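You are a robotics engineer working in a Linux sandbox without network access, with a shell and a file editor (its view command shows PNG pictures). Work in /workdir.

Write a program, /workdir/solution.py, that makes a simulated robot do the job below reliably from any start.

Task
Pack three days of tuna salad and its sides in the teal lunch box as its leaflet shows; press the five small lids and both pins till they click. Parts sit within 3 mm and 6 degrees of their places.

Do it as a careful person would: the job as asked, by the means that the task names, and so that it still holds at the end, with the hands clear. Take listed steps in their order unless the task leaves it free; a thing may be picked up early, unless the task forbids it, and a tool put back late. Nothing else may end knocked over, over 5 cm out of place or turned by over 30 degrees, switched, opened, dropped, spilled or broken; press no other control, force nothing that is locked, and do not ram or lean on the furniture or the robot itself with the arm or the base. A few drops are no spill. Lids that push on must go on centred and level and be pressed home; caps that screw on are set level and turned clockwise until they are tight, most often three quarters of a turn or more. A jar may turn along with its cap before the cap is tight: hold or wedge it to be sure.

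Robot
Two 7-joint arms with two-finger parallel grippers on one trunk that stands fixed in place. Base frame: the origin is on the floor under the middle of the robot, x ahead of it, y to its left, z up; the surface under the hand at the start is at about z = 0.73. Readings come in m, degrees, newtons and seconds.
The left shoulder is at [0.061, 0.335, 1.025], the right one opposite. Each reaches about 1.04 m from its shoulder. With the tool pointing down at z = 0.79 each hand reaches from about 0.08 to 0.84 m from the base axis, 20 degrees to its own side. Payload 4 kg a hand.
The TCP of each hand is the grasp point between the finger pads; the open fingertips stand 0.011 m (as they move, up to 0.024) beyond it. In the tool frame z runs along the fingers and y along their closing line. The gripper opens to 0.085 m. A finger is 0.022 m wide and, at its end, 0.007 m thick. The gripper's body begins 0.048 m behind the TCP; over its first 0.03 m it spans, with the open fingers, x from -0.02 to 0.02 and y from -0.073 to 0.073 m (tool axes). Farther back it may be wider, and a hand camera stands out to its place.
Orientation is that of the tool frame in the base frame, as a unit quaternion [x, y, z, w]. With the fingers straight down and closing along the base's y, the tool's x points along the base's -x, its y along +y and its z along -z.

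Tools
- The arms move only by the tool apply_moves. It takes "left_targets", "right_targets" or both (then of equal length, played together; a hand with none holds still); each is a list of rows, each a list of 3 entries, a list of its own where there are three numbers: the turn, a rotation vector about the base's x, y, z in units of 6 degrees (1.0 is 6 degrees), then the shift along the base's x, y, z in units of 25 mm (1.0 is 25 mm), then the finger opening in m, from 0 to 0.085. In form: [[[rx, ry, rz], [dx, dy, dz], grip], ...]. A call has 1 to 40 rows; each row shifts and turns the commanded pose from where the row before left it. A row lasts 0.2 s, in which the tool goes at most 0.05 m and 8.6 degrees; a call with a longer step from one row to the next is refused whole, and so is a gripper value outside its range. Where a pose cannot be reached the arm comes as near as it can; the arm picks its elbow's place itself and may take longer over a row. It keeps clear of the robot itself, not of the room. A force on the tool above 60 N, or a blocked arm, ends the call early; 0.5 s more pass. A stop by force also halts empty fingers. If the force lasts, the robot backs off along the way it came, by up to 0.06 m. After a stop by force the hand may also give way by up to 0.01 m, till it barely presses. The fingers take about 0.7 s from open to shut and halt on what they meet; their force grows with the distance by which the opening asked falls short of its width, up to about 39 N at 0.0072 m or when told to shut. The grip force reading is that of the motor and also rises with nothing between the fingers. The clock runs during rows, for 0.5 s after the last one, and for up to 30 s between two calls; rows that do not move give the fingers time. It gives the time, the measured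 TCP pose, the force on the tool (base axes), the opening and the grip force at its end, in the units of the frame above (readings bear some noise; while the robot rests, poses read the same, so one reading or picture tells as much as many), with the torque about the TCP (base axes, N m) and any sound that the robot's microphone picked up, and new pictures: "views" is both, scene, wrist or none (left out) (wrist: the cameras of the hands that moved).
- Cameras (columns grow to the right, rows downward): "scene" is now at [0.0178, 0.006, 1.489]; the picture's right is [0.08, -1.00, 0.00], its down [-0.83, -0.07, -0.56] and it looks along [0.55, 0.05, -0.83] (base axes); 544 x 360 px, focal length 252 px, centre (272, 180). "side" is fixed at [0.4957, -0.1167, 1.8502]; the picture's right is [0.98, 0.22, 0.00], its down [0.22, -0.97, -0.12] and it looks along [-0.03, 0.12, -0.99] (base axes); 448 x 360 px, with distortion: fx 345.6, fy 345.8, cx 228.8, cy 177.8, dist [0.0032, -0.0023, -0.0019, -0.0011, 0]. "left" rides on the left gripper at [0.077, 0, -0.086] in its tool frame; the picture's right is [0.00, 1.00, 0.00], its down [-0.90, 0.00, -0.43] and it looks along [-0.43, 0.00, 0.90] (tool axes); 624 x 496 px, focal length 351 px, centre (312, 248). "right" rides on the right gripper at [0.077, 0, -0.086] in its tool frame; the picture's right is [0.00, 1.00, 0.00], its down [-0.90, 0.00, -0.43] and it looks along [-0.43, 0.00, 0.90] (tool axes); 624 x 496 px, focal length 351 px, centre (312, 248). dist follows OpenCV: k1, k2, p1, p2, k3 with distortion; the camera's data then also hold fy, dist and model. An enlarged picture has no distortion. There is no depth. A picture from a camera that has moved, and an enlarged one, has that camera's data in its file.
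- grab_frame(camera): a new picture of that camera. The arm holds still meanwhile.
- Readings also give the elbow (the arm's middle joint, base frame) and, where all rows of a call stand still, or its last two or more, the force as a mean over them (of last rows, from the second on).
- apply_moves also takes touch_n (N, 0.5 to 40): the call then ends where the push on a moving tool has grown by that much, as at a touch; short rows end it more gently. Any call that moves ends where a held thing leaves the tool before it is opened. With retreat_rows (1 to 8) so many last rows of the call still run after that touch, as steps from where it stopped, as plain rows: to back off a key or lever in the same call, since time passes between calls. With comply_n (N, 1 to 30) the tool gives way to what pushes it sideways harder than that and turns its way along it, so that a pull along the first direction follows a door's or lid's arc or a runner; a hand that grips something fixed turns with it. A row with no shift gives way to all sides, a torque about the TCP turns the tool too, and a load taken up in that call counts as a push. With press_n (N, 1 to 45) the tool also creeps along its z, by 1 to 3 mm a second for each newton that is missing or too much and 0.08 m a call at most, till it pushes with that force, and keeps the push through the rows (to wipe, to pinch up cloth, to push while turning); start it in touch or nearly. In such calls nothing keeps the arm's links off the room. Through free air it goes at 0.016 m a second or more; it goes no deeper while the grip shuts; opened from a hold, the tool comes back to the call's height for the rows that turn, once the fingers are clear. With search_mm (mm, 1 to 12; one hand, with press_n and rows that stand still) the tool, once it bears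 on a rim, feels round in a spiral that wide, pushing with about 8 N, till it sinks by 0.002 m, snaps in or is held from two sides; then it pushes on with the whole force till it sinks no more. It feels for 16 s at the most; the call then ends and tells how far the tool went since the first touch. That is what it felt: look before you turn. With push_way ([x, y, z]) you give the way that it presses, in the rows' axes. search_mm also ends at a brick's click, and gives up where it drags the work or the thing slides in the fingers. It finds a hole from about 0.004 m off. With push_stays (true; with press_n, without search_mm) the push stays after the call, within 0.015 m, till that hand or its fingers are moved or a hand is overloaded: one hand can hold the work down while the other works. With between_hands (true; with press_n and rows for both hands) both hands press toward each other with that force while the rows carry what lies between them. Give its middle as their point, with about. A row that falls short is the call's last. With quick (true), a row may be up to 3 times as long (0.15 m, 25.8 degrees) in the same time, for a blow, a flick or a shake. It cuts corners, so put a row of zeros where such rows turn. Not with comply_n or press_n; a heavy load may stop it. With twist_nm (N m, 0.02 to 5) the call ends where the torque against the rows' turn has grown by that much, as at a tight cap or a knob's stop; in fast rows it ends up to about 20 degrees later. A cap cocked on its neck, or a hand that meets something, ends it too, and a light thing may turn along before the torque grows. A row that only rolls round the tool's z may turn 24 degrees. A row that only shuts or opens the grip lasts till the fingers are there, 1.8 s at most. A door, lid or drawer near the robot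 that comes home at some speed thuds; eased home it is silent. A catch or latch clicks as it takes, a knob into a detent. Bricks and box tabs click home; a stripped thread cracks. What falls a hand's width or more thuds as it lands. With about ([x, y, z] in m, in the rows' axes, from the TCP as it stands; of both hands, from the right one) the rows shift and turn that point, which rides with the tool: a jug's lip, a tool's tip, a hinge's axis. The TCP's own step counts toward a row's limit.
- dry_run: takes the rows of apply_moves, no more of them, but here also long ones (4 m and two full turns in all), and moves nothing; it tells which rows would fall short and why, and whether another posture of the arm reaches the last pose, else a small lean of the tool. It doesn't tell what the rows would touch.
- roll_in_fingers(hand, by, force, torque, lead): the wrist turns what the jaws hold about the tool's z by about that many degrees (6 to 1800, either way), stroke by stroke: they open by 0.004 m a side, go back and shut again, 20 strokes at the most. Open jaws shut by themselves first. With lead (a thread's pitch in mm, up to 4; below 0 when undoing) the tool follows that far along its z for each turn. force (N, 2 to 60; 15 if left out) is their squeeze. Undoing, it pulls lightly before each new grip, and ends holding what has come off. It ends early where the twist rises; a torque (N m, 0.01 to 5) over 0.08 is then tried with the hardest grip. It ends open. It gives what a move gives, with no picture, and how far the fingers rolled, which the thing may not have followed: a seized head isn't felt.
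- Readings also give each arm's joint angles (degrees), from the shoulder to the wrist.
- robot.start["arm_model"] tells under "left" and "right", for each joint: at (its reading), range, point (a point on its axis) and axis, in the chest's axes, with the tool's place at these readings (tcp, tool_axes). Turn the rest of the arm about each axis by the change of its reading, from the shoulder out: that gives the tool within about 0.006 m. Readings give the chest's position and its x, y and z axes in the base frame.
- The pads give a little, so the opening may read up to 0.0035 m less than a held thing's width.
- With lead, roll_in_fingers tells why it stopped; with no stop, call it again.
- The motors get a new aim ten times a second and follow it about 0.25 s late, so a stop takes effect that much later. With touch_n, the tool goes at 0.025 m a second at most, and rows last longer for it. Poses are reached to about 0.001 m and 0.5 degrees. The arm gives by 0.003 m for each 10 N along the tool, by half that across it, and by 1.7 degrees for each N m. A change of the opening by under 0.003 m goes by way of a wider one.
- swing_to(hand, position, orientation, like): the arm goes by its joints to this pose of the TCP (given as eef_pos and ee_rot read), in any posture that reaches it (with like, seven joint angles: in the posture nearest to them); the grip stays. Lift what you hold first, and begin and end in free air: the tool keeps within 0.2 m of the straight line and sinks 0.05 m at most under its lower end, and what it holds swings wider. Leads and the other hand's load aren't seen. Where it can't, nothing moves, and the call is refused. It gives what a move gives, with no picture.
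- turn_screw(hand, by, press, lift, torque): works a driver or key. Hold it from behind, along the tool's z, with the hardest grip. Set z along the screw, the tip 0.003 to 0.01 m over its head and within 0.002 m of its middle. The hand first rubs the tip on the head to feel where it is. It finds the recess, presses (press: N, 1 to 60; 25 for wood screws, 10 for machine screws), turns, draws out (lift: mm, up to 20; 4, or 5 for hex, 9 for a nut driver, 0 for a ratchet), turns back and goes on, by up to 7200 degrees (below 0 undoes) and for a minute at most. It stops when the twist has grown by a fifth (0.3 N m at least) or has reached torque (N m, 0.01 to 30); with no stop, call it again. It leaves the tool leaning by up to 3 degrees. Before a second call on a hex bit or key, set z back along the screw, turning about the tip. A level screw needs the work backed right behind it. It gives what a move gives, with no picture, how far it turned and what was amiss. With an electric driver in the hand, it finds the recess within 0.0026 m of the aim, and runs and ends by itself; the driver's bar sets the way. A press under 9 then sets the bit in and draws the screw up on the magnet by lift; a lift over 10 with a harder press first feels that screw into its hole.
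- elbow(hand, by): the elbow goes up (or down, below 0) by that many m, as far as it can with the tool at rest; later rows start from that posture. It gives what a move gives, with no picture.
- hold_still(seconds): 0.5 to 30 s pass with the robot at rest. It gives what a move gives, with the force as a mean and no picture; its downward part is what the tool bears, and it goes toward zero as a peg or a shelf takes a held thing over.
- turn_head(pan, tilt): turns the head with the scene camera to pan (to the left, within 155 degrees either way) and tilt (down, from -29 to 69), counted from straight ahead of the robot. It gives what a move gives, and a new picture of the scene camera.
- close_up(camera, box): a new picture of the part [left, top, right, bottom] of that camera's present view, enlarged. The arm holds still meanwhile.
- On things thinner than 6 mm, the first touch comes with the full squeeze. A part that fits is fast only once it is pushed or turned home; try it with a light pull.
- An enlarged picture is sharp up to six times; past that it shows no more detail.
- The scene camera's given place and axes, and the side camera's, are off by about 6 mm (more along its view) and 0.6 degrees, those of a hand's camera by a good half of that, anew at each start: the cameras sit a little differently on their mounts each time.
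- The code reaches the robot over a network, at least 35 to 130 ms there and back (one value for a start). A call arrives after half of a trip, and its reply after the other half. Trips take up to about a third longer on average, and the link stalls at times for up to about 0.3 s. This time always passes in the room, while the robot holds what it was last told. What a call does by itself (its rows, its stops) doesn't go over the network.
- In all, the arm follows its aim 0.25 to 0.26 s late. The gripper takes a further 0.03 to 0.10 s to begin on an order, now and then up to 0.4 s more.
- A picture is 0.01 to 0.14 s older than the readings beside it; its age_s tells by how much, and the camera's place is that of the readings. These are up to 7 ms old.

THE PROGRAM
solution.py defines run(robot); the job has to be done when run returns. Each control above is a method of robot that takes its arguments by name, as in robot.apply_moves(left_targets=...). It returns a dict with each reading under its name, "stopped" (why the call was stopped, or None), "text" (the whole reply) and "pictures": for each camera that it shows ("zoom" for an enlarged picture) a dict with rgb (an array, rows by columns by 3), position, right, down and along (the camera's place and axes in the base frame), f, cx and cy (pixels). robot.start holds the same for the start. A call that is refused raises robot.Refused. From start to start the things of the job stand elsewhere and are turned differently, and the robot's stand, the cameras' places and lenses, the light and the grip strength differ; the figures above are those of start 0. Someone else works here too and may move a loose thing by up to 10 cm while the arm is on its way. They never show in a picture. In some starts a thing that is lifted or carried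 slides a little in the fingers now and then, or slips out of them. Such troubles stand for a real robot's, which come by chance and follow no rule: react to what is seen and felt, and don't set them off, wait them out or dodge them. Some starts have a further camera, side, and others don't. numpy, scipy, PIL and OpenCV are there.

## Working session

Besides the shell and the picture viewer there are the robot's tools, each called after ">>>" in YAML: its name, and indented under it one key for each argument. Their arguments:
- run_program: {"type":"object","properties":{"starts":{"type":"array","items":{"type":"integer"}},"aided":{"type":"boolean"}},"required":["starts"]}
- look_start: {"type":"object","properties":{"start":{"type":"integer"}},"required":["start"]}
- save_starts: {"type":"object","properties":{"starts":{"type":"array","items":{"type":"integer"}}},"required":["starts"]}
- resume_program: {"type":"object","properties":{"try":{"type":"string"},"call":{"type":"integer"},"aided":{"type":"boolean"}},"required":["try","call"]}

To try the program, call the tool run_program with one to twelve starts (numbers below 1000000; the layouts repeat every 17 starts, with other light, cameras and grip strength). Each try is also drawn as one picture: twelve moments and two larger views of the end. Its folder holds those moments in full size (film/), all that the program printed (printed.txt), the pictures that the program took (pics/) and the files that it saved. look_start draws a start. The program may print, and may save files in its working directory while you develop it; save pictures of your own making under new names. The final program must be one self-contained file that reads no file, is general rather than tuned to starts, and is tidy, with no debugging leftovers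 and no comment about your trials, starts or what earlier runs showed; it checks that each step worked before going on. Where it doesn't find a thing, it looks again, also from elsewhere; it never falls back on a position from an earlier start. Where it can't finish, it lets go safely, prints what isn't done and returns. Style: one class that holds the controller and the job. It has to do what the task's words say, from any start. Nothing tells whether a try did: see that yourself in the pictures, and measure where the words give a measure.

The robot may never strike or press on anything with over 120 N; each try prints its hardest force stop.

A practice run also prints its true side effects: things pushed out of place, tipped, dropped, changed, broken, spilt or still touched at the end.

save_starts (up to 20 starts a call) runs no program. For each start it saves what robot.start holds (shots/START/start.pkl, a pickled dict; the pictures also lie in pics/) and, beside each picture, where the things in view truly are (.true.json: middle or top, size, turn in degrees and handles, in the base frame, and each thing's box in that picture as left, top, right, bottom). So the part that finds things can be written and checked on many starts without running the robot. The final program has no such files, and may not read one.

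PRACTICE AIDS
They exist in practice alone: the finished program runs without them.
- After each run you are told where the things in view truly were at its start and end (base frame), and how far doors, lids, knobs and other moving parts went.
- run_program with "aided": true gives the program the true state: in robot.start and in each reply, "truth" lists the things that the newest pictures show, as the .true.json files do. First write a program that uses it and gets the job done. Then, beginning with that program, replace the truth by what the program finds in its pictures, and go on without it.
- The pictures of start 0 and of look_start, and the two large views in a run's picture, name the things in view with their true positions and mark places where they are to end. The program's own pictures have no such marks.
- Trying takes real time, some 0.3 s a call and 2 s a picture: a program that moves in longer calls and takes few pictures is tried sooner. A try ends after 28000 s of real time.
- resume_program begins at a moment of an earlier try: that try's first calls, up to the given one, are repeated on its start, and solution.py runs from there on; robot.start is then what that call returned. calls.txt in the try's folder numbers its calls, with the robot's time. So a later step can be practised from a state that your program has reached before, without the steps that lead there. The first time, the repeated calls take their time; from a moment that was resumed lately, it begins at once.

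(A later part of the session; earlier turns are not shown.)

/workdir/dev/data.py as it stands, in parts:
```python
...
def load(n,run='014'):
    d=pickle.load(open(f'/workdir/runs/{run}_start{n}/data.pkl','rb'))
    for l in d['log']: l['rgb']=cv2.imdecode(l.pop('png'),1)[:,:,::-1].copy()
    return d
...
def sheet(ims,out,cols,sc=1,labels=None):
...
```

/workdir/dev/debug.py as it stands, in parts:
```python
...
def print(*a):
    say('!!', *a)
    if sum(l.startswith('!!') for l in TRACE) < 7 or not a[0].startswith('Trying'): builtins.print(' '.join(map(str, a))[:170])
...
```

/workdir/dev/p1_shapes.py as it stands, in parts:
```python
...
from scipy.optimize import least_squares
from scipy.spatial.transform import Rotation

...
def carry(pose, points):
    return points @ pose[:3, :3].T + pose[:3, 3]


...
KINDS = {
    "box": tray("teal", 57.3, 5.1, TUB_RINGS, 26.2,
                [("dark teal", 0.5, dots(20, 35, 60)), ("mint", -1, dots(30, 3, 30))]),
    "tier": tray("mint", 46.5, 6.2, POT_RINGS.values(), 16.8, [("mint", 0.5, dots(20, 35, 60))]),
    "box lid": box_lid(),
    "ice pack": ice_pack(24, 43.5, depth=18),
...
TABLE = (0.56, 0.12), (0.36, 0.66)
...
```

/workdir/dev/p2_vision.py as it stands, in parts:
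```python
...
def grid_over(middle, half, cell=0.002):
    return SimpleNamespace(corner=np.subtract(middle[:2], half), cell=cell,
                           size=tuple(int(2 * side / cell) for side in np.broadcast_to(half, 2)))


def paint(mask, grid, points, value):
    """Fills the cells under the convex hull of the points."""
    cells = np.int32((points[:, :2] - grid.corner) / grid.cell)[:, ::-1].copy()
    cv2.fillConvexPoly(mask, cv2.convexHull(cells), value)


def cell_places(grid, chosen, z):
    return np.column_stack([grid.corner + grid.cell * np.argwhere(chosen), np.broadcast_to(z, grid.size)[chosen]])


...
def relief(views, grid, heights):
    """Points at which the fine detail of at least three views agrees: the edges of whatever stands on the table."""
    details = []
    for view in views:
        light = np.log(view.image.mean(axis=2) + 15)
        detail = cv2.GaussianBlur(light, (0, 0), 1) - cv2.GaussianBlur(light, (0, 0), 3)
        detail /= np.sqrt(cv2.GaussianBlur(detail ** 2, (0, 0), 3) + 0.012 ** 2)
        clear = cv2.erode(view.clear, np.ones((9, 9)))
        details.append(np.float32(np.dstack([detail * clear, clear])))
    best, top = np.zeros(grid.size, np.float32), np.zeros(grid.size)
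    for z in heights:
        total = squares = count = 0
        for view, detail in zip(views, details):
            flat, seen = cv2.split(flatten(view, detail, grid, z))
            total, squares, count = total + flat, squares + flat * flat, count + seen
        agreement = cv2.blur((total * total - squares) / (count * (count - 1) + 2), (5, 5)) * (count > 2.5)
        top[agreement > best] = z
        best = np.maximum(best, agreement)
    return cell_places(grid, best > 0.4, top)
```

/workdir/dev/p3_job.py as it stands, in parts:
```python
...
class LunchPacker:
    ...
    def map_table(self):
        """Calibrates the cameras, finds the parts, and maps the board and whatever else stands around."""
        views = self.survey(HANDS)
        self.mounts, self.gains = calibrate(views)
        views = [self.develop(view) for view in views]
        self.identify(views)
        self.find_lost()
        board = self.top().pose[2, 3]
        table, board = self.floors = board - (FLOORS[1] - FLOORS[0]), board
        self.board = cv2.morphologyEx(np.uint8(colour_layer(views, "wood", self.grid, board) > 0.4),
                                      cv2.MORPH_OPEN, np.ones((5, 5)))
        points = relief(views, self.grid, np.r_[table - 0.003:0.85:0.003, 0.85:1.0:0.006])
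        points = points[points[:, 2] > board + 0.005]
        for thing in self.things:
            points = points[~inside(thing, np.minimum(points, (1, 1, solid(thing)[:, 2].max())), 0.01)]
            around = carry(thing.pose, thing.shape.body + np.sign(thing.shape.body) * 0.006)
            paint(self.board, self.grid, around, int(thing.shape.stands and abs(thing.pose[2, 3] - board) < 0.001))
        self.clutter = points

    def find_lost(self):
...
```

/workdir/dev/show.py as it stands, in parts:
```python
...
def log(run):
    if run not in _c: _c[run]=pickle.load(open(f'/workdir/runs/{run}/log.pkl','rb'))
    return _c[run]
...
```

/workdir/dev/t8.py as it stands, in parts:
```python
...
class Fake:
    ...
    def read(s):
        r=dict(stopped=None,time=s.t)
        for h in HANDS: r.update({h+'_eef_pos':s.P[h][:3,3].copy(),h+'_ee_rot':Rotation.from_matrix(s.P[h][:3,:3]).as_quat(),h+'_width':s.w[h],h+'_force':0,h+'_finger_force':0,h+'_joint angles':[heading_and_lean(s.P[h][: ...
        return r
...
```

```bash
cd /workdir && cat dev/debug.py dev/drops.py dev/mk.sh dev/t8.py dev/an dev/lg dev/show.py dev/tt.py
```

```text
import pickle, time, traceback, builtins
NAMES={'box':'teal lunch box','tier':'green upper tier','box lid':'lunch box lid','ice pack':'ice pack','crackers':'cracker stack','divider':'tier divider','orange lid':'salad tub lid','tub':'tuna salad tub','onion':'diced onion pot','celery':'diced celery pot','mustard':'mustard pot','mayonnaise':'mayonnaise pot'}
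np.set_printoptions(suppress=True, linewidth=200)
TRACE = []
def say(*a): TRACE.append(' '.join(map(str, a)))
def print(*a):
    say('!!', *a)
    if sum(l.startswith('!!') for l in TRACE) < 7 or not a[0].startswith('Trying'): builtins.print(' '.join(map(str, a))[:170])
def _mm(v): return np.round(np.asarray(v) * 1000, 1).tolist()
def _pp(p):
    h, l = heading_and_lean(p[:3, :3]); return '%s h%.0f l%.0f' % (np.round(p[:3, 3], 3).tolist(), h, np.degrees(norm(l)))
_fit = fit_edges
LAST = []
def fit_edges(views, edges, pose, *a, **k):
    r = _fit(views, edges, pose, *a, **k); LAST.append((views, pose, r)); del LAST[:-40]; return r
class Spy:
    def __init__(s, robot, job): s._r, s._j, s.start, s.Refused, s.n = robot, job, robot.start, robot.Refused, 0
    def __getattr__(s, name):
        def call(**k):
            s.n += 1; r = getattr(s._r, name)(**k)
            if r.get('truth'): s._j.truth = r['truth']
            if r.get('heard') or r.get('stopped'): say('      call', s.n, 'heard', r.get('heard'), '|', (r.get('stopped') or '')[:150], '| F', r.get(s._j.hand + '_force'))
            extra = [q for q in r if 'reach' in q or 'short' in q]
            if extra: say('      call', s.n, [(q, r[q]) for q in extra])
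            return r
        return call
class Dbg(LunchPacker):
    def __init__(s, robot):
        s.truth, s.log, s.nview = [], [], 0
        super().__init__(Spy(robot, s))
    def err(s, t):
        c = carry(t.pose, UP * t.shape.height / 2)
        T = [np.subtract(c, q['centre']) for q in s.truth if q['name'] == NAMES.get(t.name)]
        return 'err %s' % _mm(min(T, key=norm)) if T and norm(min(T, key=norm)) < 0.03 else ''
    def look(s):
        v = super().look(); s.nview += 1; v.no = s.nview; return v
    def keep(s, tag, t, views, before, after, sure):
        s.log.append(dict(tag=tag, name=t.name, fallen=t.shape is not KINDS[t.name], before=before, after=after, sure=sure, truth=s.truth, time=s.state['time'], call=s.robot.n, things=[(t.name, t.pose, t.known, any(t is q for q in s.stack), t.shape is not KINDS[t.name]) for t in s.things], floors=s.floors, views=[
            dict(no=v.no, hand=v.hand, jpg=cv2.imencode('.jpg', v.rgb[:, :, ::-1], [1, 95])[1], clear=cv2.imencode('.png', v.clear)[1], pose=v.pose, tool=v.tool, f=v.f, centre=v.centre, gain=s.gains[v.hand], opening=v.opening) for v in views]))
        return len(s.log) - 1
    def identify(s, views, *a, **k):
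        lost = [t for t in s.things if not t.known]; t0 = time.time(); was = [(s.things.index(t), t.pose) for t in lost]
        super().identify(views, *a, **k)
        k = s.keep('survey', s.things[0], views, was, [(t.name, t.pose) for t in s.things], 0)
        say('#%d identify %.0fs' % (k, time.time() - t0), '; '.join('%s%s %s t%.0f %s' % (t.name, ' FALLEN' * (t.shape is not KINDS[t.name]), np.round(t.pose[:3, 3], 3).tolist(), tilt(t.pose), s.err(t)) if t.known else t.name + ' MISSING' for t in sorted(lost, key=lambda t: (t.known, t.known and tilt(t.pose) < 1))))
    def sightings(s, views, shape, area, floors, wanted):
        f = super().sightings(views, shape, area, floors, wanted)
        if floors != FLOORS: say('    sightings', 'fallen' if any(shape is q for q in FALLEN.values()) else 'upright', ['%.2f %s t%.0f' % (w, np.round(p[:3, 3], 3).tolist(), tilt(p)) for w, _, p in f])
        return f
    def turn_over(s, t):
        say('  TURN OVER', t.name, 'call', s.robot.n); super().turn_over(t); say('  turned over', s.state['left_joint angles'], s.state['right_joint angles'])
    def map_table(s):
        super().map_table(); say('mapped', s.state['time'], len(s.clutter), s.floors)
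        s.log.append(dict(tag='map', clutter=s.clutter, board=s.board, things=[(t.name, t.pose) for t in s.things]))
    def refit(s, t, views):
        before = t.pose; off = super().refit(t, views); wide = LAST[-1][2][1] > LAST[-2][2][1] + 0.05; V, _, (pose, sure) = LAST[-1 if wide else -2]
        say('   #%d refit %s sure %.2f%s like %.2f d %s tilt %.1f %s' % (s.keep('refit', t, V, before, pose, sure), t.name, sure, 'w' * wide, likeness(V, t.shape, pose), _mm((pose - before)[:3, 3]), tilt(pose), s.err(t)))
        return off
    def check_hold(s, t, view):
        before = t.hold; LAST.clear(); r = super().check_hold(t, view); d = t.hold @ inv(before); sure = max(l[2][1] for l in LAST)
        say('   #%d hold %s sure %.2f%s d %s rot %s %s' % (s.keep('hold', t, [view], view.tool @ before, view.tool @ t.hold, sure), t.name, sure, ' WIDE' * (len(LAST) > 6), _mm(d[:3, 3]), np.round(Rotation.from_matrix(d[:3, :3]).as_rotvec(degrees=True), 1).tolist(), s.err(t)))
        return r
    def plan(s, t, goal):
        t0 = time.time(); leg = super().plan(t, goal)
        say('  plan %s %s %s -> %s %s (%.1fs) t=%.0f' % (t.name, leg.hand, _pp(leg.start @ leg.grip) if leg.start is not None else '-', _pp(leg.end @ leg.grip), 'FINAL' if leg.final else 'rest', time.time() - t0, s.state['time']))
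        return leg
    def route(s, goal):
        r = super().route(goal)
        if s.load[s.hand]: say('    carry at %.3f' % max(p[2, 3] for p in r))
        return r
    def travel(s, goal):
        try: super().travel(goal)
        finally:
            d, a = apart(s.tool(), goal)
            if d > 0.007 or a > 2: say('   SHORT travel %.1fmm %.1fdeg' % (d * 1000, a), s.hand, _pp(goal), 'at', _pp(s.tool()), 'strain %.2f' % strain(s.hand, goal), s.state[s.hand + '_joint angles'], 'w', s.width())
    def grip(s, opening):
        super().grip(opening)
        if not opening: say('    width', s.width(), s.state[s.hand + '_finger_force'])
    def lower(s, t, goal, step):
        ok = super().lower(t, goal, step)
        say('    lower', ok, _mm((t.pose - goal)[:3, 3]), 'F', s.state[s.hand + '_force'], 'clicked', t.clicked)
        return ok
    def pack(s, step):
        say('STEP', step.name, 't=%.0f' % s.state['time'], 'call', s.robot.n)
        super().pack(step)
        t = s.stack[-1]; say('  done', t.name, 'in box frame', _mm((inv(s.stack[0].pose) @ t.pose)[:3, 3]))
JOB = Dbg
def run(robot):
    job = JOB(robot)
    try: job.run()
    except Exception: builtins.print(traceback.format_exc()[-600:]); say(traceback.format_exc())
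    say('END t=%.0f' % job.state['time'], 'pictures', job.nview, 'cpu %.0f' % time.process_time())
    open('trace.txt', 'w').write('\n'.join(TRACE) + '\n')
    pickle.dump(job.log, open('log.pkl', 'wb'))
CHANCE = {'ice pack': .7, 'tub': .3, 'orange lid': .35, 'tier': .5, 'red lid': .4, 'divider': .6, 'crackers': .7, 'box lid': .6, 'pin': .6}
class Dropper(Dbg):
    """Practice only: lets things go on the way, to exercise the recovery."""
    def __init__(s, robot):
        super().__init__(robot); s.rng = np.random.default_rng(int(robot.start['pictures']['scene']['rgb'].sum()) % 99991); s.armed = False
    def pack(s, step):
        s.armed = s.rng.random() < CHANCE.get(step.name, .3); super().pack(step)
    def play(s, rows, **guard):
        t = s.load[s.hand]
        if s.armed and t and not guard and len(rows) > 6:
            s.armed = False; k = int(s.rng.integers(1, min(len(rows) - 3, 34))) if s.rng.random() < .7 else int(s.rng.integers(1, 4))
            rows = (rows + [PAUSE] * 6)[:k + 4]
            s.state.update(s.robot.apply_moves(**{s.hand + '_targets': [[*r, min(.085, t.shape.width + .012) if k <= i < k + 3 else 0.0] for i, r in enumerate(rows)]}))
            say('   INJECTED drop of', t.name, 'row', k, 'at', _pp(s.tool()))
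            return super().play([PAUSE] * 3)
        return super().play(rows, **guard)
JOB = Dropper
#!/bin/bash
# mk.sh [debug files...]  -> /workdir/solution.py
cd /workdir/dev; cat p1_shapes.py p2_vision.py p3_job.py "$@" > ../solution.py; python3 -m pyflakes ../solution.py 2>/dev/null; python3 -c "import ast;ast.parse(open('/workdir/solution.py').read())"
# offline: real survey pictures, ideal robot, mocked near vision.  t8.py RUN...
import t14,sys,os,time,pickle
exec(''.join(open('/workdir/dev/'+f).read() for f in('p1_shapes.py','p2_vision.py','p3_job.py','debug.py')))
class Fake:
    class Refused(Exception): pass
    def __init__(s):
        s.P={'left':frame((0.53,0.12,1.02),tool_axes(180)),'right':frame((0.5,-0.35,1.04),tool_axes(-180))}; s.w=dict.fromkeys(HANDS,0.085); s.t=0; s.job=None; s.cur=None; s.worst=0
        s.start=dict(s.read(),arm_model={h:dict(axis=[[0,0,1]]*7) for h in HANDS})
    def read(s):
        r=dict(stopped=None,time=s.t)
        for h in HANDS: r.update({h+'_eef_pos':s.P[h][:3,3].copy(),h+'_ee_rot':Rotation.from_matrix(s.P[h][:3,:3]).as_quat(),h+'_width':s.w[h],h+'_force':0,h+'_finger_force':0,h+'_joint angles':[heading_and_lean(s.P[h][:3,:3])[0]]*7})
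        return r
    def apply_moves(s,touch_n=None,**k):
        (key,rows),=k.items(); h=key[:-8]; s.t+=0.6
        for r,d,g in rows:
            assert norm(r)*6<8.6 and norm(d)*0.025<0.05 and 0<=g<=0.085
            s.P[h]=frame(s.P[h][:3,3]+np.multiply(d,0.025),Rotation.from_rotvec(np.multiply(r,6),degrees=True).as_matrix()@s.P[h][:3,:3]); s.t+=max(0.2,norm(d) if touch_n else 0)
            s.w[h]=max(g,s.cur.shape.width if s.cur else 0); span=norm(s.P[h][:3,3]-WRIST*s.P[h][:3,2]-SHOULDERS[h]); s.worst=max(s.worst,span)
            if span>0.726: say('!! SPAN',span,_pp(s.P[h]))
        return s.read()
class Off(Dbg):
    def survey(s,hands,shift=(0,0)): return t14.survey_views(s.n)
    def develop(s,v): return v
    def keep(s,*a): return 0
    def map_table(s):
        global calibrate
        f='/tmp/map%s.pkl'%s.n; calibrate=lambda V:(s.mounts,s.gains)
        if not os.path.exists(f):
            super().map_table()
            pickle.dump(([t.pose for t in s.things],s.board,s.clutter,s.floors),open(f,'wb'))
        P,s.board,s.clutter,s.floors=pickle.load(open(f,'rb'))
        for t,p in zip(s.things,P): t.pose,t.known=p,True
    def look(s): s.nview+=1; return None
    def refit(s,t,v): return 0
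    def check_hold(s,t,v): return 0,0
    def grip(s,o): LunchPacker.grip(s,o)
    def pick(s,t,g): s.robot._r.cur=t; super().pick(t,g); 
    def opening_at(s,t,tool): r=super().opening_at(t,tool); TRACE[-1]+=' o%.0f'%((r-t.shape.width)*1000); return r
    def route(s,goal):
        r=LunchPacker.route(s,goal)
        if s.load[s.hand]: TRACE[-1]+=' z%.2f'%max(p[2,3] for p in r)
        return r
    def lower(s,t,goal,entry): s.move(goal@inv(t.hold),touch_n=4); t.clicked=t.shape.clicks; return True
    def set_down(s,t,goal): s.hover(t,goal,0.025); s.move(goal@inv(t.hold)); s.release(t)
    def pack(s,step): LunchPacker.pack(s,step)
def one(n):
    TRACE.clear(); r=Fake(); j=Off(r); j.n=n; j.run(); return '===== %s t=%.0f views %d calls %d span %.3f\n'%(n,j.state['time'],j.nview,j.robot.n,r.worst)+'\n'.join(TRACE)
if __name__=='__main__':
    from multiprocessing import Pool
    cv2.setNumThreads(1)
    for s in Pool(2).imap(one,[r for r in t14.RUNS if any(a in r+'$' for a in sys.argv[1:])]): builtins.print(s,flush=True)
#!/bin/bash
# an RUN... : only the unusual lines of traces
for r in "$@"; do echo "== $r"; W=${W:-175} /workdir/dev/lg $r | awk '
/^STEP/ {step=$0; shown=0; next}
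{odd=0}
/!!|SHORT|lower False|identify|WIDE|Traceback|Error|left the tool|thud/ {odd=1}
/ sure 0\.[0-5]/ {odd=1}
/ hold / { if (match($0,/d \[[^]]*\] rot \[[^]]*\]/)) { s=substr($0,RSTART,RLENGTH); gsub(/[^-0-9. ]/," ",s); n=split(s,a," "); for(i=1;i<=n;i++) if (a[i]>4.5||a[i]<-4.5) odd=1 } }
/ err / { if (match($0,/err \[[^]]*\]/)) { s=substr($0,RSTART,RLENGTH); gsub(/[^-0-9. ]/," ",s); n=split(s,a," "); for(i=1;i<=n;i++) if (a[i]>2||a[i]<-2) odd=1 } }
odd { if(!shown && step) {print step; shown=1}; print }'; done
#!/bin/bash
f=$1/trace.txt; [ -f $f ] || f=$1/printed.txt
sed -e 's/the force on the tool changed by as much as was asked.*| F/TOUCH F/' -e 's/hand out of reach, approached as far as the arm can/OOR/' -e 's/stopped in //' -e 's/heard None | //' $f | cut -c1-${W:-170}
# show.py RUN idx... : crops of logged fits (yellow: after)
from tt import *
def views(e):
    V=[]
    for d in e['views']:
        v=SimpleNamespace(**d); v.rgb=cv2.imdecode(d['jpg'],1)[:,:,::-1].copy(); v.image=balanced(v.rgb,np.float32(d['gain'])); v.clear=cv2.imdecode(d['clear'],0); v.maps={}; V.append(v)
    return V
_c={}
def log(run):
    if run not in _c: _c[run]=pickle.load(open(f'/workdir/runs/{run}/log.pkl','rb'))
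    return _c[run]
if __name__=='__main__':
    ims=[];L=[]; size=300; cols=4
    for a in sys.argv[1:]:
        if 'start' in a: run=a; continue
        if a[0]=='s': size=int(a[1:]); cols=1200//size; continue
        e=log(run)[int(a.rstrip('f'))]
        for v in views(e):
            ims.append(cv2.resize(v.rgb,(size,size*496//624),interpolation=cv2.INTER_AREA) if a[-1]=='f' else crop(v,(FALLEN if e.get('fallen') else KINDS)[e['name']],e['after'],size)); L.append(run[-3:]+' #'+a+' '+e['tag'])
    data.sheet(ims,'/tmp/a.png',cols,1,L)
import sys,time,pickle; sys.path.insert(0,'/workdir/dev')
import cache, data
exec(open('/workdir/dev/p1_shapes.py').read()+open('/workdir/dev/p2_vision.py').read())
np.set_printoptions(suppress=True,linewidth=170)
NAMES={'box':'teal lunch box','tier':'green upper tier','box lid':'lunch box lid','ice pack':'ice pack','crackers':'cracker stack','divider':'tier divider','orange lid':'salad tub lid','tub':'tuna salad tub','onion':'diced onion pot','celery':'diced celery pot','mustard':'mustard pot','mayonnaise':'mayonnaise pot'}
def crop(v,shape,pose,size=320,draw=True):
    P=project(v,carry(pose,shape.body)); c=(P.max(0)+P.min(0))/2; r=(P.max(0)-P.min(0)).max()*0.65; sc=size/2/r
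    M=np.array([[sc,0,size/2-sc*c[0]],[0,sc,size/2-sc*c[1]]])
    im=cv2.warpAffine(np.clip(v.image,0,255).astype(np.uint8),M,(size,size),flags=cv2.INTER_CUBIC)
    for pts,_ in shape.edges if draw else []:
        q=cv2.convexHull((project(v,carry(pose,pts))*sc+M[:,2]).astype(np.float32))[:,0]
        for x,y in evenly(q,lambda l:int(l/5)+3)[0].round().astype(int):
            if 0<=x<size and 0<=y<size: im[y,x]=(255,255,0)
    return im
def visible(v,shape,pose):
    P=project(v,carry(pose,shape.body)).round().astype(int)
    ok=(P>=0).all(1)&(P<[624,496]).all(1)
    return v.clear[P[ok,1],P[ok,0]].sum()/len(P)
```

```bash
cd /workdir/dev && export OMP_NUM_THREADS=1 && nproc && cat > t23.py <<'E'
from show import *
ims=[];L=[]
for run in sys.argv[1:]:
    e=[e for e in log(run) if e['tag']=='map'][0]
    g=grid_over(*TABLE); im=np.zeros((*g.size,3),np.uint8); im[e['board']>0]=(60,40,20)
    for n,p in e['things']:
        m=np.zeros(g.size,np.uint8); paint(m,g,carry(p,KINDS[n].body),1); im[m>0]=(90,90,90)
    c=e['clutter']; ij=np.int32((c[:,:2]-g.corner)/g.cell+.5)
    col=cv2.applyColorMap(np.uint8(np.clip((c[:,2]-.74)/.2,0,1)*255)[:,None],cv2.COLORMAP_JET)[:,0,::-1]
    im[ij[:,0],ij[:,1]]=col
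    ims.append(im[::-1,::-1].copy()); L.append(run)
data.sheet(ims,'/tmp/a.png',2,1,L)
E
python3 t23.py 018_start0 018_start1 018_start2 018_start4 018_start8 018_start13
```

```text
1
```

View /tmp/a.png

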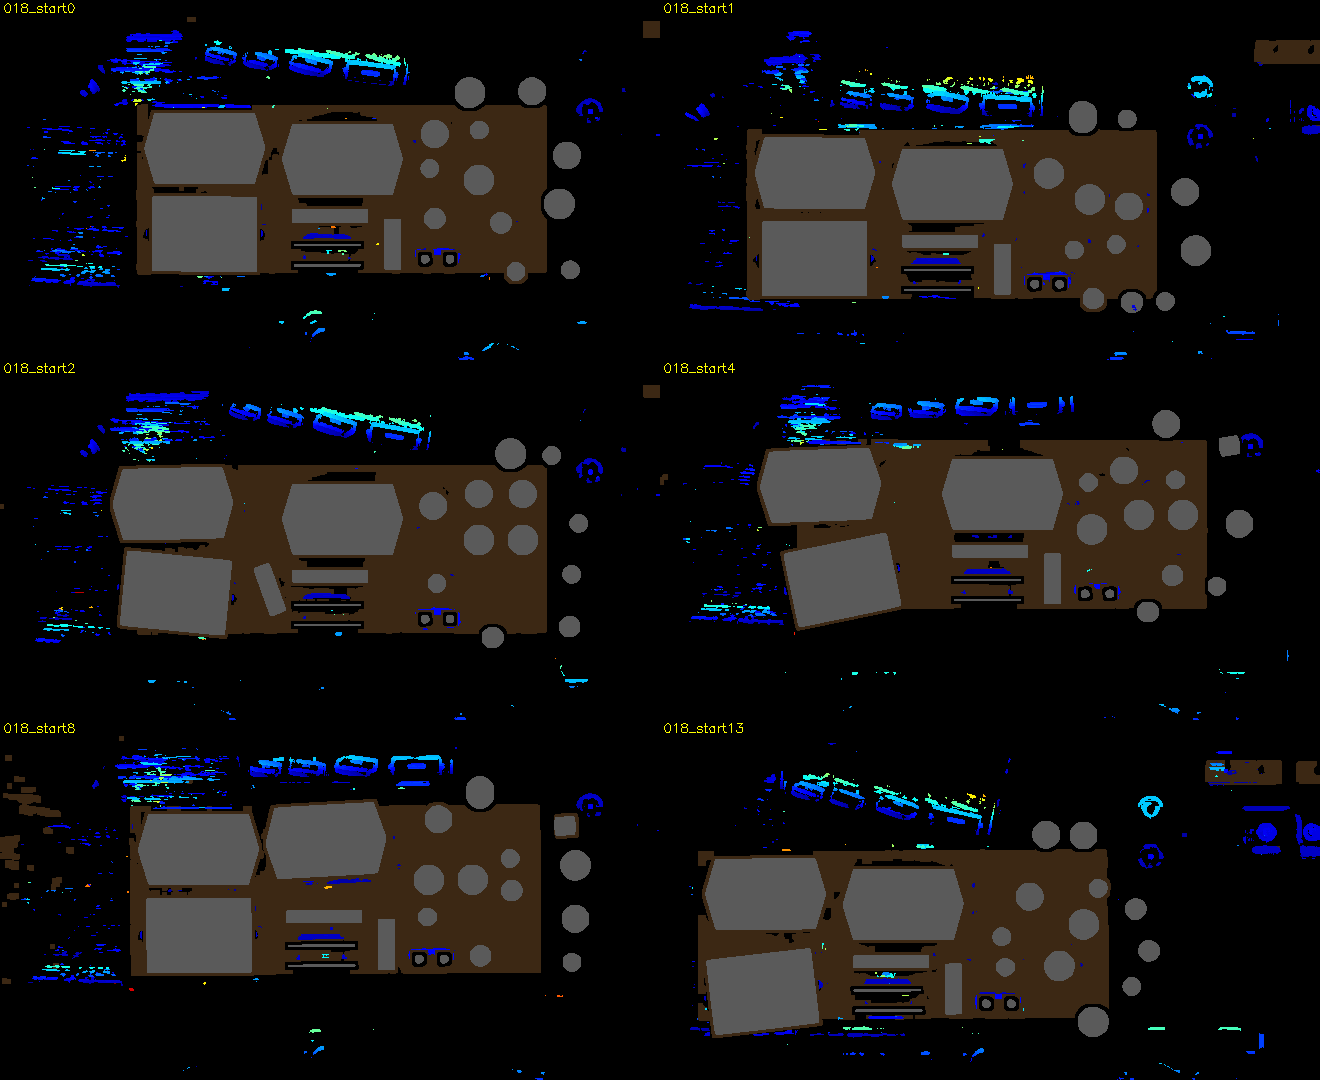

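View /workdir/start0/pics/000_scene.png

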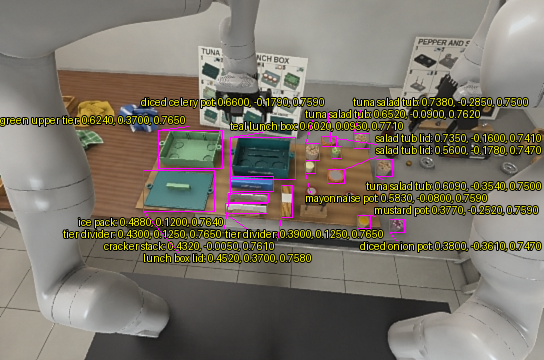

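```bash
cd /workdir/dev && export OMP_NUM_THREADS=1 && python3 - <<'E'
s=open('p2_vision.py').read()
s=s.replace("""    return cell_places(grid, best > 0.4, top)
""","""    tall = (best > 0.4) & (top > heights[0] + 0.055)
    specks = tall & (cv2.blur(np.float32(tall), (21, 21)) < 0.12)
    return cell_places(grid, (best > 0.4) & ~specks, top)
""")
open('p2_vision.py','w').write(s)
E
rm -f /tmp/map*.pkl; time python3 t8.py 018_start0 018_start9 018_start13 | cut -c1-200
```

```text
===== 018_start0 t=431 views 61 calls 178 span 0.714
#0 identify 31s ice pack [0.486, 0.121, 0.743] t3 ; orange lid [0.733, -0.16, 0.736] t13 ; orange lid [0.512, -0.338, 0.736] t13 ; box [0.602, 0.095, 0.742] t0 ; tier [0.624, 0.37, 0.742] t0 ; box lid
mapped 0 7101 (np.float64(0.73), np.float64(0.742))
  plan ice pack left [0.489, 0.123, 0.792] h-90 l10 -> [0.639, 0.098, 0.797] h-90 l10 FINAL (0.1s) t=0 o7 z0.96 o5
  plan tub right [0.648, -0.088, 0.786] h-18 l20 -> [0.58, 0.155, 0.791] h117 l20 FINAL (1.1s) t=18 o9 z0.86 o6
  plan tub right [0.737, -0.284, 0.775] h-63 l0 -> [0.578, 0.095, 0.792] h45 l0 FINAL (1.1s) t=43 o9 z0.86 o7
  plan tub right [0.609, -0.354, 0.775] h-63 l0 -> [0.578, 0.033, 0.792] h54 l0 FINAL (1.2s) t=64 o9 z0.86 o4
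  plan orange lid right [0.733, -0.159, 0.759] h0 l7 -> [0.581, 0.153, 0.804] h117 l20 FINAL (4.7s) t=84 o9 z0.91 o4
  plan orange lid right [0.56, -0.178, 0.763] h-45 l0 -> [0.578, 0.095, 0.803] h45 l0 FINAL (1.7s) t=100 o9 z0.84 o4
  plan orange lid right [0.512, -0.343, 0.757] h-90 l13 -> [0.578, 0.033, 0.803] h54 l0 FINAL (1.7s) t=119 o9 z0.84 o4
  plan tier left [0.555, 0.368, 0.788] h90 l10 -> [0.533, 0.093, 0.84] h90 l10 FINAL (0.2s) t=142 o9 z0.95 o9
  plan mustard left [0.377, -0.252, 0.786] h-126 l0 -> [0.571, 0.161, 0.844] h54 l0 FINAL (1.7s) t=168 o9 z0.90 o5
  plan mayonnaise left [0.583, -0.08, 0.786] h-108 l0 -> [0.633, 0.161, 0.844] h54 l0 FINAL (1.7s) t=188 o9 z0.90 o5
  plan red lid left [0.483, -0.09, 0.767] h-18 l0 -> [0.571, 0.161, 0.853] h54 l0 FINAL (1.8s) t=209 o9 z0.89 o4
  plan red lid left [0.474, -0.222, 0.767] h-144 l0 -> [0.633, 0.161, 0.853] h54 l0 FINAL (1.6s) t=224 o9 z0.89 o4
  plan onion left [0.376, -0.357, 0.773] h-36 l20 -> [0.574, 0.034, 0.843] h-126 l20 FINAL (1.6s) t=246 o9 z0.90 o7
  plan celery right [0.66, -0.179, 0.786] h-54 l0 -> [0.633, 0.029, 0.844] h126 l0 FINAL (1.4s) t=264 o9 z0.90 o6
  plan divider right [0.43, 0.122, 0.795] h90 l10 -> [0.599, 0.128, 0.849] h0 l10 FINAL (0.1s) t=288 o9 z0.96 o6
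  plan divider right [0.389, 0.125, 0.795] h90 l0 -> [0.602, 0.062, 0.849] h0 l0 FINAL (0.1s) t=312 o9 z0.96 o9
  plan crackers left [0.432, -0.005, 0.793] h0 l0 -> [0.602, 0.095, 0.851] h0 l0 FINAL (0.1s) t=338 o9 z0.91 o4
  plan box lid left [0.452, 0.37, 0.784] h-90 l0 -> [0.602, 0.095, 0.877] h-90 l0 FINAL (0.1s) t=364 o9 z0.95 o9
  plan pin left [0.402, -0.067, 0.832] h-99 l10 -> [0.602, 0.208, 0.874] h-90 l10 FINAL (1.7s) t=388 o9 z0.96 o5
  plan pin right [0.402, -0.123, 0.832] h90 l10 -> [0.602, -0.017, 0.874] h90 l10 FINAL (1.7s) t=405 o9 z0.96 o5
!! The lunch box is packed and pinned shut.
===== 018_start13 t=414 views 63 calls 184 span 0.715
#0 identify 30s orange lid [0.318, -0.087, 0.741] t21 ; box [0.551, 0.294, 0.742] t0 ; tier [0.572, 0.569, 0.742] t0 ; box lid [0.377, 0.574, 0.742] t0 ; ice pack [0.437, 0.318, 0.742] t0 ; crackers [
mapped 0 5721 (np.float64(0.73), np.float64(0.742))
  plan ice pack left [0.437, 0.318, 0.792] h-90 l0 -> [0.589, 0.294, 0.797] h-90 l0 FINAL (0.1s) t=0 o9 z0.92 o5
  plan tub left [0.567, 0.041, 0.787] h-99 l0 -> [0.527, 0.356, 0.792] h-54 l0 FINAL (1.5s) t=17 o9 z0.86 o4
  plan tub left [0.69, 0.01, 0.774] h-81 l10 -> [0.526, 0.292, 0.791] h45 l10 FINAL (1.4s) t=33 o9 z0.86 o5
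  plan tub right [0.689, -0.067, 0.775] h90 l0 -> [0.506, 0.02, 0.787] h90 l0 rest (4.7s) t=51 o9 z0.84 o9
  plan tub left [0.506, 0.02, 0.787] h-99 l0 -> [0.528, 0.231, 0.792] h-54 l0 FINAL (1.4s) t=72 o9 z0.86 o4
  plan orange lid left [0.428, -0.019, 0.763] h-108 l0 -> [0.527, 0.356, 0.803] h-54 l0 FINAL (2.1s) t=95 o9 z0.84 o4
  plan orange lid left [0.511, -0.068, 0.763] h-108 l0 -> [0.527, 0.294, 0.803] h-45 l0 FINAL (1.3s) t=109 o9 z0.84 o4
  plan orange lid left [0.31, -0.087, 0.76] h-18 l21 -> [0.528, 0.231, 0.803] h-54 l0 FINAL (1.6s) t=124 o9 z0.84 o4
  plan tier left [0.503, 0.568, 0.788] h90 l0 -> [0.482, 0.293, 0.84] h90 l0 FINAL (0.2s) t=147 o9 z0.95 o9
  plan mustard left [0.425, 0.089, 0.786] h-18 l0 -> [0.52, 0.359, 0.844] h54 l0 FINAL (1.7s) t=171 o9 z0.90 o5
  plan mayonnaise left [0.486, 0.096, 0.786] h-99 l0 -> [0.582, 0.36, 0.844] h54 l0 FINAL (1.8s) t=187 o9 z0.90 o5
  plan red lid left [0.542, -0.172, 0.755] h-144 l0 -> [0.52, 0.359, 0.853] h54 l0 FINAL (1.3s) t=208 o9 z0.89 o4
  plan red lid left [0.458, -0.198, 0.755] h-18 l0 -> [0.582, 0.36, 0.853] h54 l0 FINAL (1.4s) t=230 o9 z0.89 o4
  plan onion left [0.387, -0.164, 0.774] h-126 l0 -> [0.521, 0.227, 0.844] h-54 l0 FINAL (1.3s) t=247 o9 z0.90 o6
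  plan celery left [0.583, -0.096, 0.786] h-108 l0 -> [0.583, 0.228, 0.844] h-54 l0 FINAL (1.5s) t=266 o9 z0.90 o6
  plan divider left [0.379, 0.323, 0.795] h-90 l0 -> [0.551, 0.327, 0.849] h0 l0 FINAL (0.1s) t=283 o9 z0.91 o6
  plan divider left [0.339, 0.322, 0.795] h-90 l0 -> [0.551, 0.261, 0.849] h0 l0 FINAL (0.1s) t=306 o9 z0.91 o9
  plan crackers left [0.382, 0.193, 0.793] h0 l0 -> [0.551, 0.294, 0.851] h0 l0 FINAL (0.1s) t=329 o9 z0.91 o4
  plan box lid left [0.377, 0.574, 0.784] h97 l0 -> [0.551, 0.294, 0.877] h90 l0 FINAL (0.1s) t=350 o9 z0.91 o9
  plan pin left [0.353, 0.127, 0.832] h9 l0 -> [0.551, 0.403, 0.873] h0 l0 FINAL (1.5s) t=373 o9 z0.96 o4
  plan pin right [0.352, 0.074, 0.832] h90 l10 -> [0.552, 0.181, 0.874] h90 l10 FINAL (1.6s) t=390 o9 z0.96 o5
!! The lunch box is packed and pinned shut.
The lunch box is packed and pinned shut.
===== 018_start9 t=475 views 65 calls 200 span 0.713
#0 identify 35s ice pack [0.487, 0.22, 0.742] t2 ; red lid [0.37, -0.191, 0.741] t34 ; celery [0.409, -0.239, 0.743] t82 ; box [0.602, 0.195, 0.742] t0 ; tier [0.624, 0.47, 0.742] t0 ; box lid [0.452,
mapped 0 6347 (np.float64(0.73), np.float64(0.742))
  plan ice pack left [0.489, 0.22, 0.792] h-90 l2 -> [0.64, 0.195, 0.797] h-90 l0 FINAL (0.1s) t=0 o9 z0.87 o5
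  plan tub right [0.704, -0.089, 0.787] h90 l0 -> [0.644, -0.004, 0.787] h90 l0 rest (4.2s) t=16 o9 z0.84 o9
  plan tub left [0.644, -0.004, 0.787] h-99 l0 -> [0.578, 0.258, 0.792] h-54 l0 FINAL (1.5s) t=38 o9 z0.86 o4
  plan tub right [0.65, -0.165, 0.786] h-36 l10 -> [0.577, 0.193, 0.791] h45 l10 FINAL (1.4s) t=60 o9 z0.86 o5
  plan tub right [0.625, -0.253, 0.775] h-54 l0 -> [0.578, 0.132, 0.792] h126 l0 FINAL (1.8s) t=81 o9 z0.86 o4
  plan orange lid left [0.56, 0.01, 0.763] h-99 l0 -> [0.578, 0.258, 0.803] h-54 l0 FINAL (1.5s) t=101 o9 z0.84 o4
  plan orange lid left [0.502, -0.132, 0.763] h-108 l0 -> [0.578, 0.195, 0.803] h45 l0 FINAL (1.5s) t=122 o9 z0.84 o4
  plan orange lid right [0.512, -0.277, 0.751] h-72 l0 -> [0.578, 0.132, 0.803] h126 l0 FINAL (1.3s) t=140 o9 z0.84 o4
  plan tier left [0.555, 0.47, 0.788] h-90 l0 -> [0.533, 0.195, 0.84] h-90 l0 FINAL (0.2s) t=172 o9 z0.93 o9
  plan mustard right [0.733, -0.222, 0.774] h-63 l0 -> [0.544, 0.0, 0.786] h90 l0 rest (4.1s) t=196 o9 z0.84 o9
  plan mustard left [0.544, -0.0, 0.786] h27 l0 -> [0.571, 0.261, 0.844] h54 l0 FINAL (1.2s) t=216 o9 z0.90 o5
  plan mayonnaise left [0.482, 0.023, 0.786] h-99 l0 -> [0.633, 0.261, 0.844] h54 l0 FINAL (1.0s) t=237 o9 z0.90 o5
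  plan red lid left [0.46, -0.032, 0.767] h-63 l0 -> [0.571, 0.261, 0.853] h54 l0 FINAL (1.5s) t=258 o9 z0.89 o4
  plan red lid left [0.356, -0.191, 0.761] h7 l34 -> [0.633, 0.261, 0.853] h54 l0 FINAL (4.1s) t=275 o9 z0.90 o4
  plan onion left [0.588, -0.07, 0.786] h-99 l0 -> [0.571, 0.129, 0.844] h-54 l0 FINAL (1.7s) t=293 o9 z0.90 o6
  plan celery right [0.4, -0.278, 0.758] h-103 l49 -> [0.632, 0.12, 0.841] h81 l33 FINAL (10.0s) t=311 o9 z0.90 o5
  plan divider left [0.43, 0.225, 0.795] h90 l0 -> [0.602, 0.228, 0.849] h-0 l0 FINAL (0.1s) t=335 o9 z0.91 o6
  plan divider left [0.39, 0.225, 0.795] h90 l0 -> [0.602, 0.162, 0.849] h-0 l0 FINAL (0.1s) t=362 o9 z0.91 o9
  plan crackers left [0.432, 0.095, 0.793] h-0 l0 -> [0.602, 0.195, 0.851] h-0 l0 FINAL (0.1s) t=387 o9 z0.91 o4
  plan box lid left [0.452, 0.47, 0.784] h90 l0 -> [0.602, 0.195, 0.877] h90 l0 FINAL (0.1s) t=408 o9 z0.90 o9
  plan pin left [0.399, 0.029, 0.832] h9 l10 -> [0.602, 0.307, 0.874] h-90 l10 FINAL (1.3s) t=431 o9 z0.96 o5
  plan pin right [0.399, -0.02, 0.832] h-9 l10 -> [0.602, 0.082, 0.874] h90 l10 FINAL (1.7s) t=448 o9 z0.96 o5
!! The lunch box is packed and pinned shut.
real	2m47.904s
user	3m58.008s
sys	0m1.300s
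```

```bash
cd /workdir/dev && export OMP_NUM_THREADS=1 && python3 - <<'E'
import pickle,numpy as np
from scipy.cluster.hierarchy import fcluster,linkage
for r in ('018_start0','018_start9','018_start13'):
    P,b,c,f=pickle.load(open('/tmp/map%s.pkl'%r,'rb'))
    c=c[(c[:,2]>0.80)]
    l=fcluster(linkage(c[:,:2],'single'),0.012,'distance')
    print(r)
    for k in set(l):
        q=c[l==k]; print('  ',len(q),q.min(0).round(3),q.max(0).round(3))
E
```

```text
018_start0
   16 [0.272 0.146 0.805] [0.278 0.158 0.808]
   50 [0.284 0.138 0.82 ] [0.298 0.168 0.832]
   9 [0.464 0.108 0.892] [0.466 0.116 0.892]
   10 [0.412 0.118 0.814] [0.418 0.124 0.817]
   18 [0.41  0.086 0.832] [0.418 0.102 0.841]
   128 [0.378 0.576 0.802] [0.398 0.684 0.835]
   37 [0.61  0.622 0.808] [0.618 0.648 0.811]
   4 [0.682 0.084 0.886] [0.682 0.09  0.886]
   20 [0.716 0.484 0.805] [0.72  0.512 0.856]
   330 [0.734 0.458 0.802] [0.802 0.534 0.85 ]
   2 [0.704 0.412 0.847] [0.704 0.414 0.847]
   16 [0.704 0.33  0.802] [0.708 0.34  0.802]
   5 [0.704 0.364 0.838] [0.704 0.374 0.862]
   968 [ 0.78  -0.036  0.802] [0.822 0.208 0.844]
   19 [0.81  0.222 0.802] [0.82  0.242 0.814]
   6 [0.822 0.316 0.805] [0.826 0.32  0.805]
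   23 [0.83  0.336 0.817] [0.838 0.35  0.817]
   2 [0.828 0.366 0.805] [0.83  0.366 0.805]
018_start9
   19 [ 0.338 -0.242  0.874] [ 0.344 -0.232  0.874]
   48 [ 0.274 -0.39   0.802] [ 0.282 -0.35   0.808]
   9 [0.338 0.324 0.826] [0.342 0.336 0.826]
   10 [0.292 0.144 0.832] [0.296 0.156 0.835]
   8 [0.276 0.15  0.811] [0.28  0.154 0.811]
   7 [0.418 0.194 0.817] [0.418 0.206 0.817]
   1 [0.41  0.166 0.832] [0.41  0.166 0.832]
   23 [0.38  0.628 0.808] [0.386 0.662 0.814]
   306 [ 0.774 -0.328  0.802] [ 0.816 -0.282  0.817]
   17 [0.806 0.302 0.817] [0.812 0.312 0.817]
   810 [ 0.798 -0.066  0.802] [0.822 0.166 0.835]
   25 [0.798 0.256 0.805] [0.808 0.268 0.811]
   155 [0.798 0.178 0.802] [0.818 0.244 0.826]
   3 [0.612 0.602 0.862] [0.616 0.602 0.862]
   4 [0.706 0.4   0.835] [0.706 0.406 0.835]
   3 [0.706 0.562 0.826] [0.708 0.564 0.826]
   4 [0.712 0.514 0.868] [0.712 0.52  0.868]
   53 [0.776 0.478 0.802] [0.798 0.51  0.829]
   21 [0.744 0.514 0.802] [0.758 0.524 0.829]
   7 [0.75  0.476 0.802] [0.756 0.484 0.802]
   15 [0.732 0.478 0.805] [0.738 0.506 0.835]
018_start13
   12 [ 0.3   -0.364  0.826] [ 0.304 -0.358  0.829]
   272 [ 0.724 -0.226  0.805] [ 0.766 -0.178  0.82 ]
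   32 [ 0.806 -0.35   0.802] [ 0.822 -0.322  0.817]
   37 [0.3   0.37  0.829] [0.306 0.392 0.832]
   42 [0.404 0.308 0.817] [0.414 0.348 0.85 ]
   17 [0.658 0.518 0.886] [0.66  0.534 0.886]
   46 [0.662 0.24  0.805] [0.67  0.26  0.829]
   251 [0.772 0.382 0.805] [0.812 0.492 0.844]
   4 [0.762 0.206 0.844] [0.764 0.208 0.844]
   435 [0.722 0.128 0.802] [0.772 0.248 0.868]
   14 [0.758 0.264 0.817] [0.764 0.274 0.817]
   182 [0.752 0.286 0.802] [0.788 0.35  0.841]
```

```bash
cd /workdir/dev && export OMP_NUM_THREADS=1 && python3 - <<'E'
s=open('p2_vision.py').read()
s=s.replace("""    tall = (best > 0.4) & (top > heights[0] + 0.055)
    specks = tall & (cv2.blur(np.float32(tall), (21, 21)) < 0.12)
    return cell_places(grid, (best > 0.4) & ~specks, top)
""","""    return cell_places(grid, best > 0.4, top)
""")
open('p2_vision.py','w').write(s)
s=open('p3_job.py').read()
s=s.replace("""        self.clutter = points
""","""        company = KDTree(points).query_ball_point(points, 0.025, return_length=True)
        self.clutter = points[(points[:, 2] < board + 0.04) | (company > 50)]
""")
open('p3_job.py','w').write(s)
s=open('p1_shapes.py').read()
s=s.replace("from scipy.spatial.transform import Rotation","from scipy.spatial import KDTree\nfrom scipy.spatial.transform import Rotation")
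open('p1_shapes.py','w').write(s)
E
rm -f /tmp/map*.pkl; time python3 t8.py 018_start0 018_start1$ | cut -c1-200 | awk '{print $2,$3,$4,$(NF-1)}' | tr '\n' ';'; ./mk.sh debug.py drops.py
```

```text
lunch box is pinned;018_start0 t=425 views span;identify 34s ice box;0 7022 (np.float64(0.73), (np.float64(0.73),;ice pack left z0.87;tub right [0.648, z0.86;tub right [0.737, z0.86;tub right [0.609, z0.86;orange lid right z0.84;orange lid right z0.84;orange lid right z0.84;tier left [0.555, z0.87;mustard left [0.377, z0.90;mayonnaise left [0.583, z0.90;red lid left z0.89;red lid left z0.89;onion left [0.376, z0.90;celery right [0.66, z0.90;divider right [0.43, z0.91;divider right [0.389, z0.91;crackers left [0.432, z0.91;box lid left z0.90;pin left [0.402, z0.96;pin right [0.402, z0.96;The lunch box pinned;018_start1 t=429 views span;identify 32s red [0.438,;0 6251 (np.float64(0.73), (np.float64(0.73),;ice pack left z0.87;tub right [0.688, z0.89;tub left [0.507, z0.86;tub right [0.536, z0.86;orange lid left z0.84;orange lid left z0.84;orange lid left z0.84;tier left [0.643, z0.88;mustard left [0.317, z0.90;mayonnaise left [0.431, z0.90;red lid left z0.89;red lid left z0.89;onion left [0.42, z0.90;celery left [0.678, z0.90;divider left [0.38, z0.91;divider right [0.34, z0.91;crackers left [0.382, z0.91;box lid left z0.90;pin left [0.349, z0.96;pin right [0.349, z0.96;The lunch box pinned;real	1m18.750s
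user	2m25.140s
sys	0m1.098s
```

```bash
cd /workdir/dev && ./mk.sh debug.py
```

```text
(no output)
```

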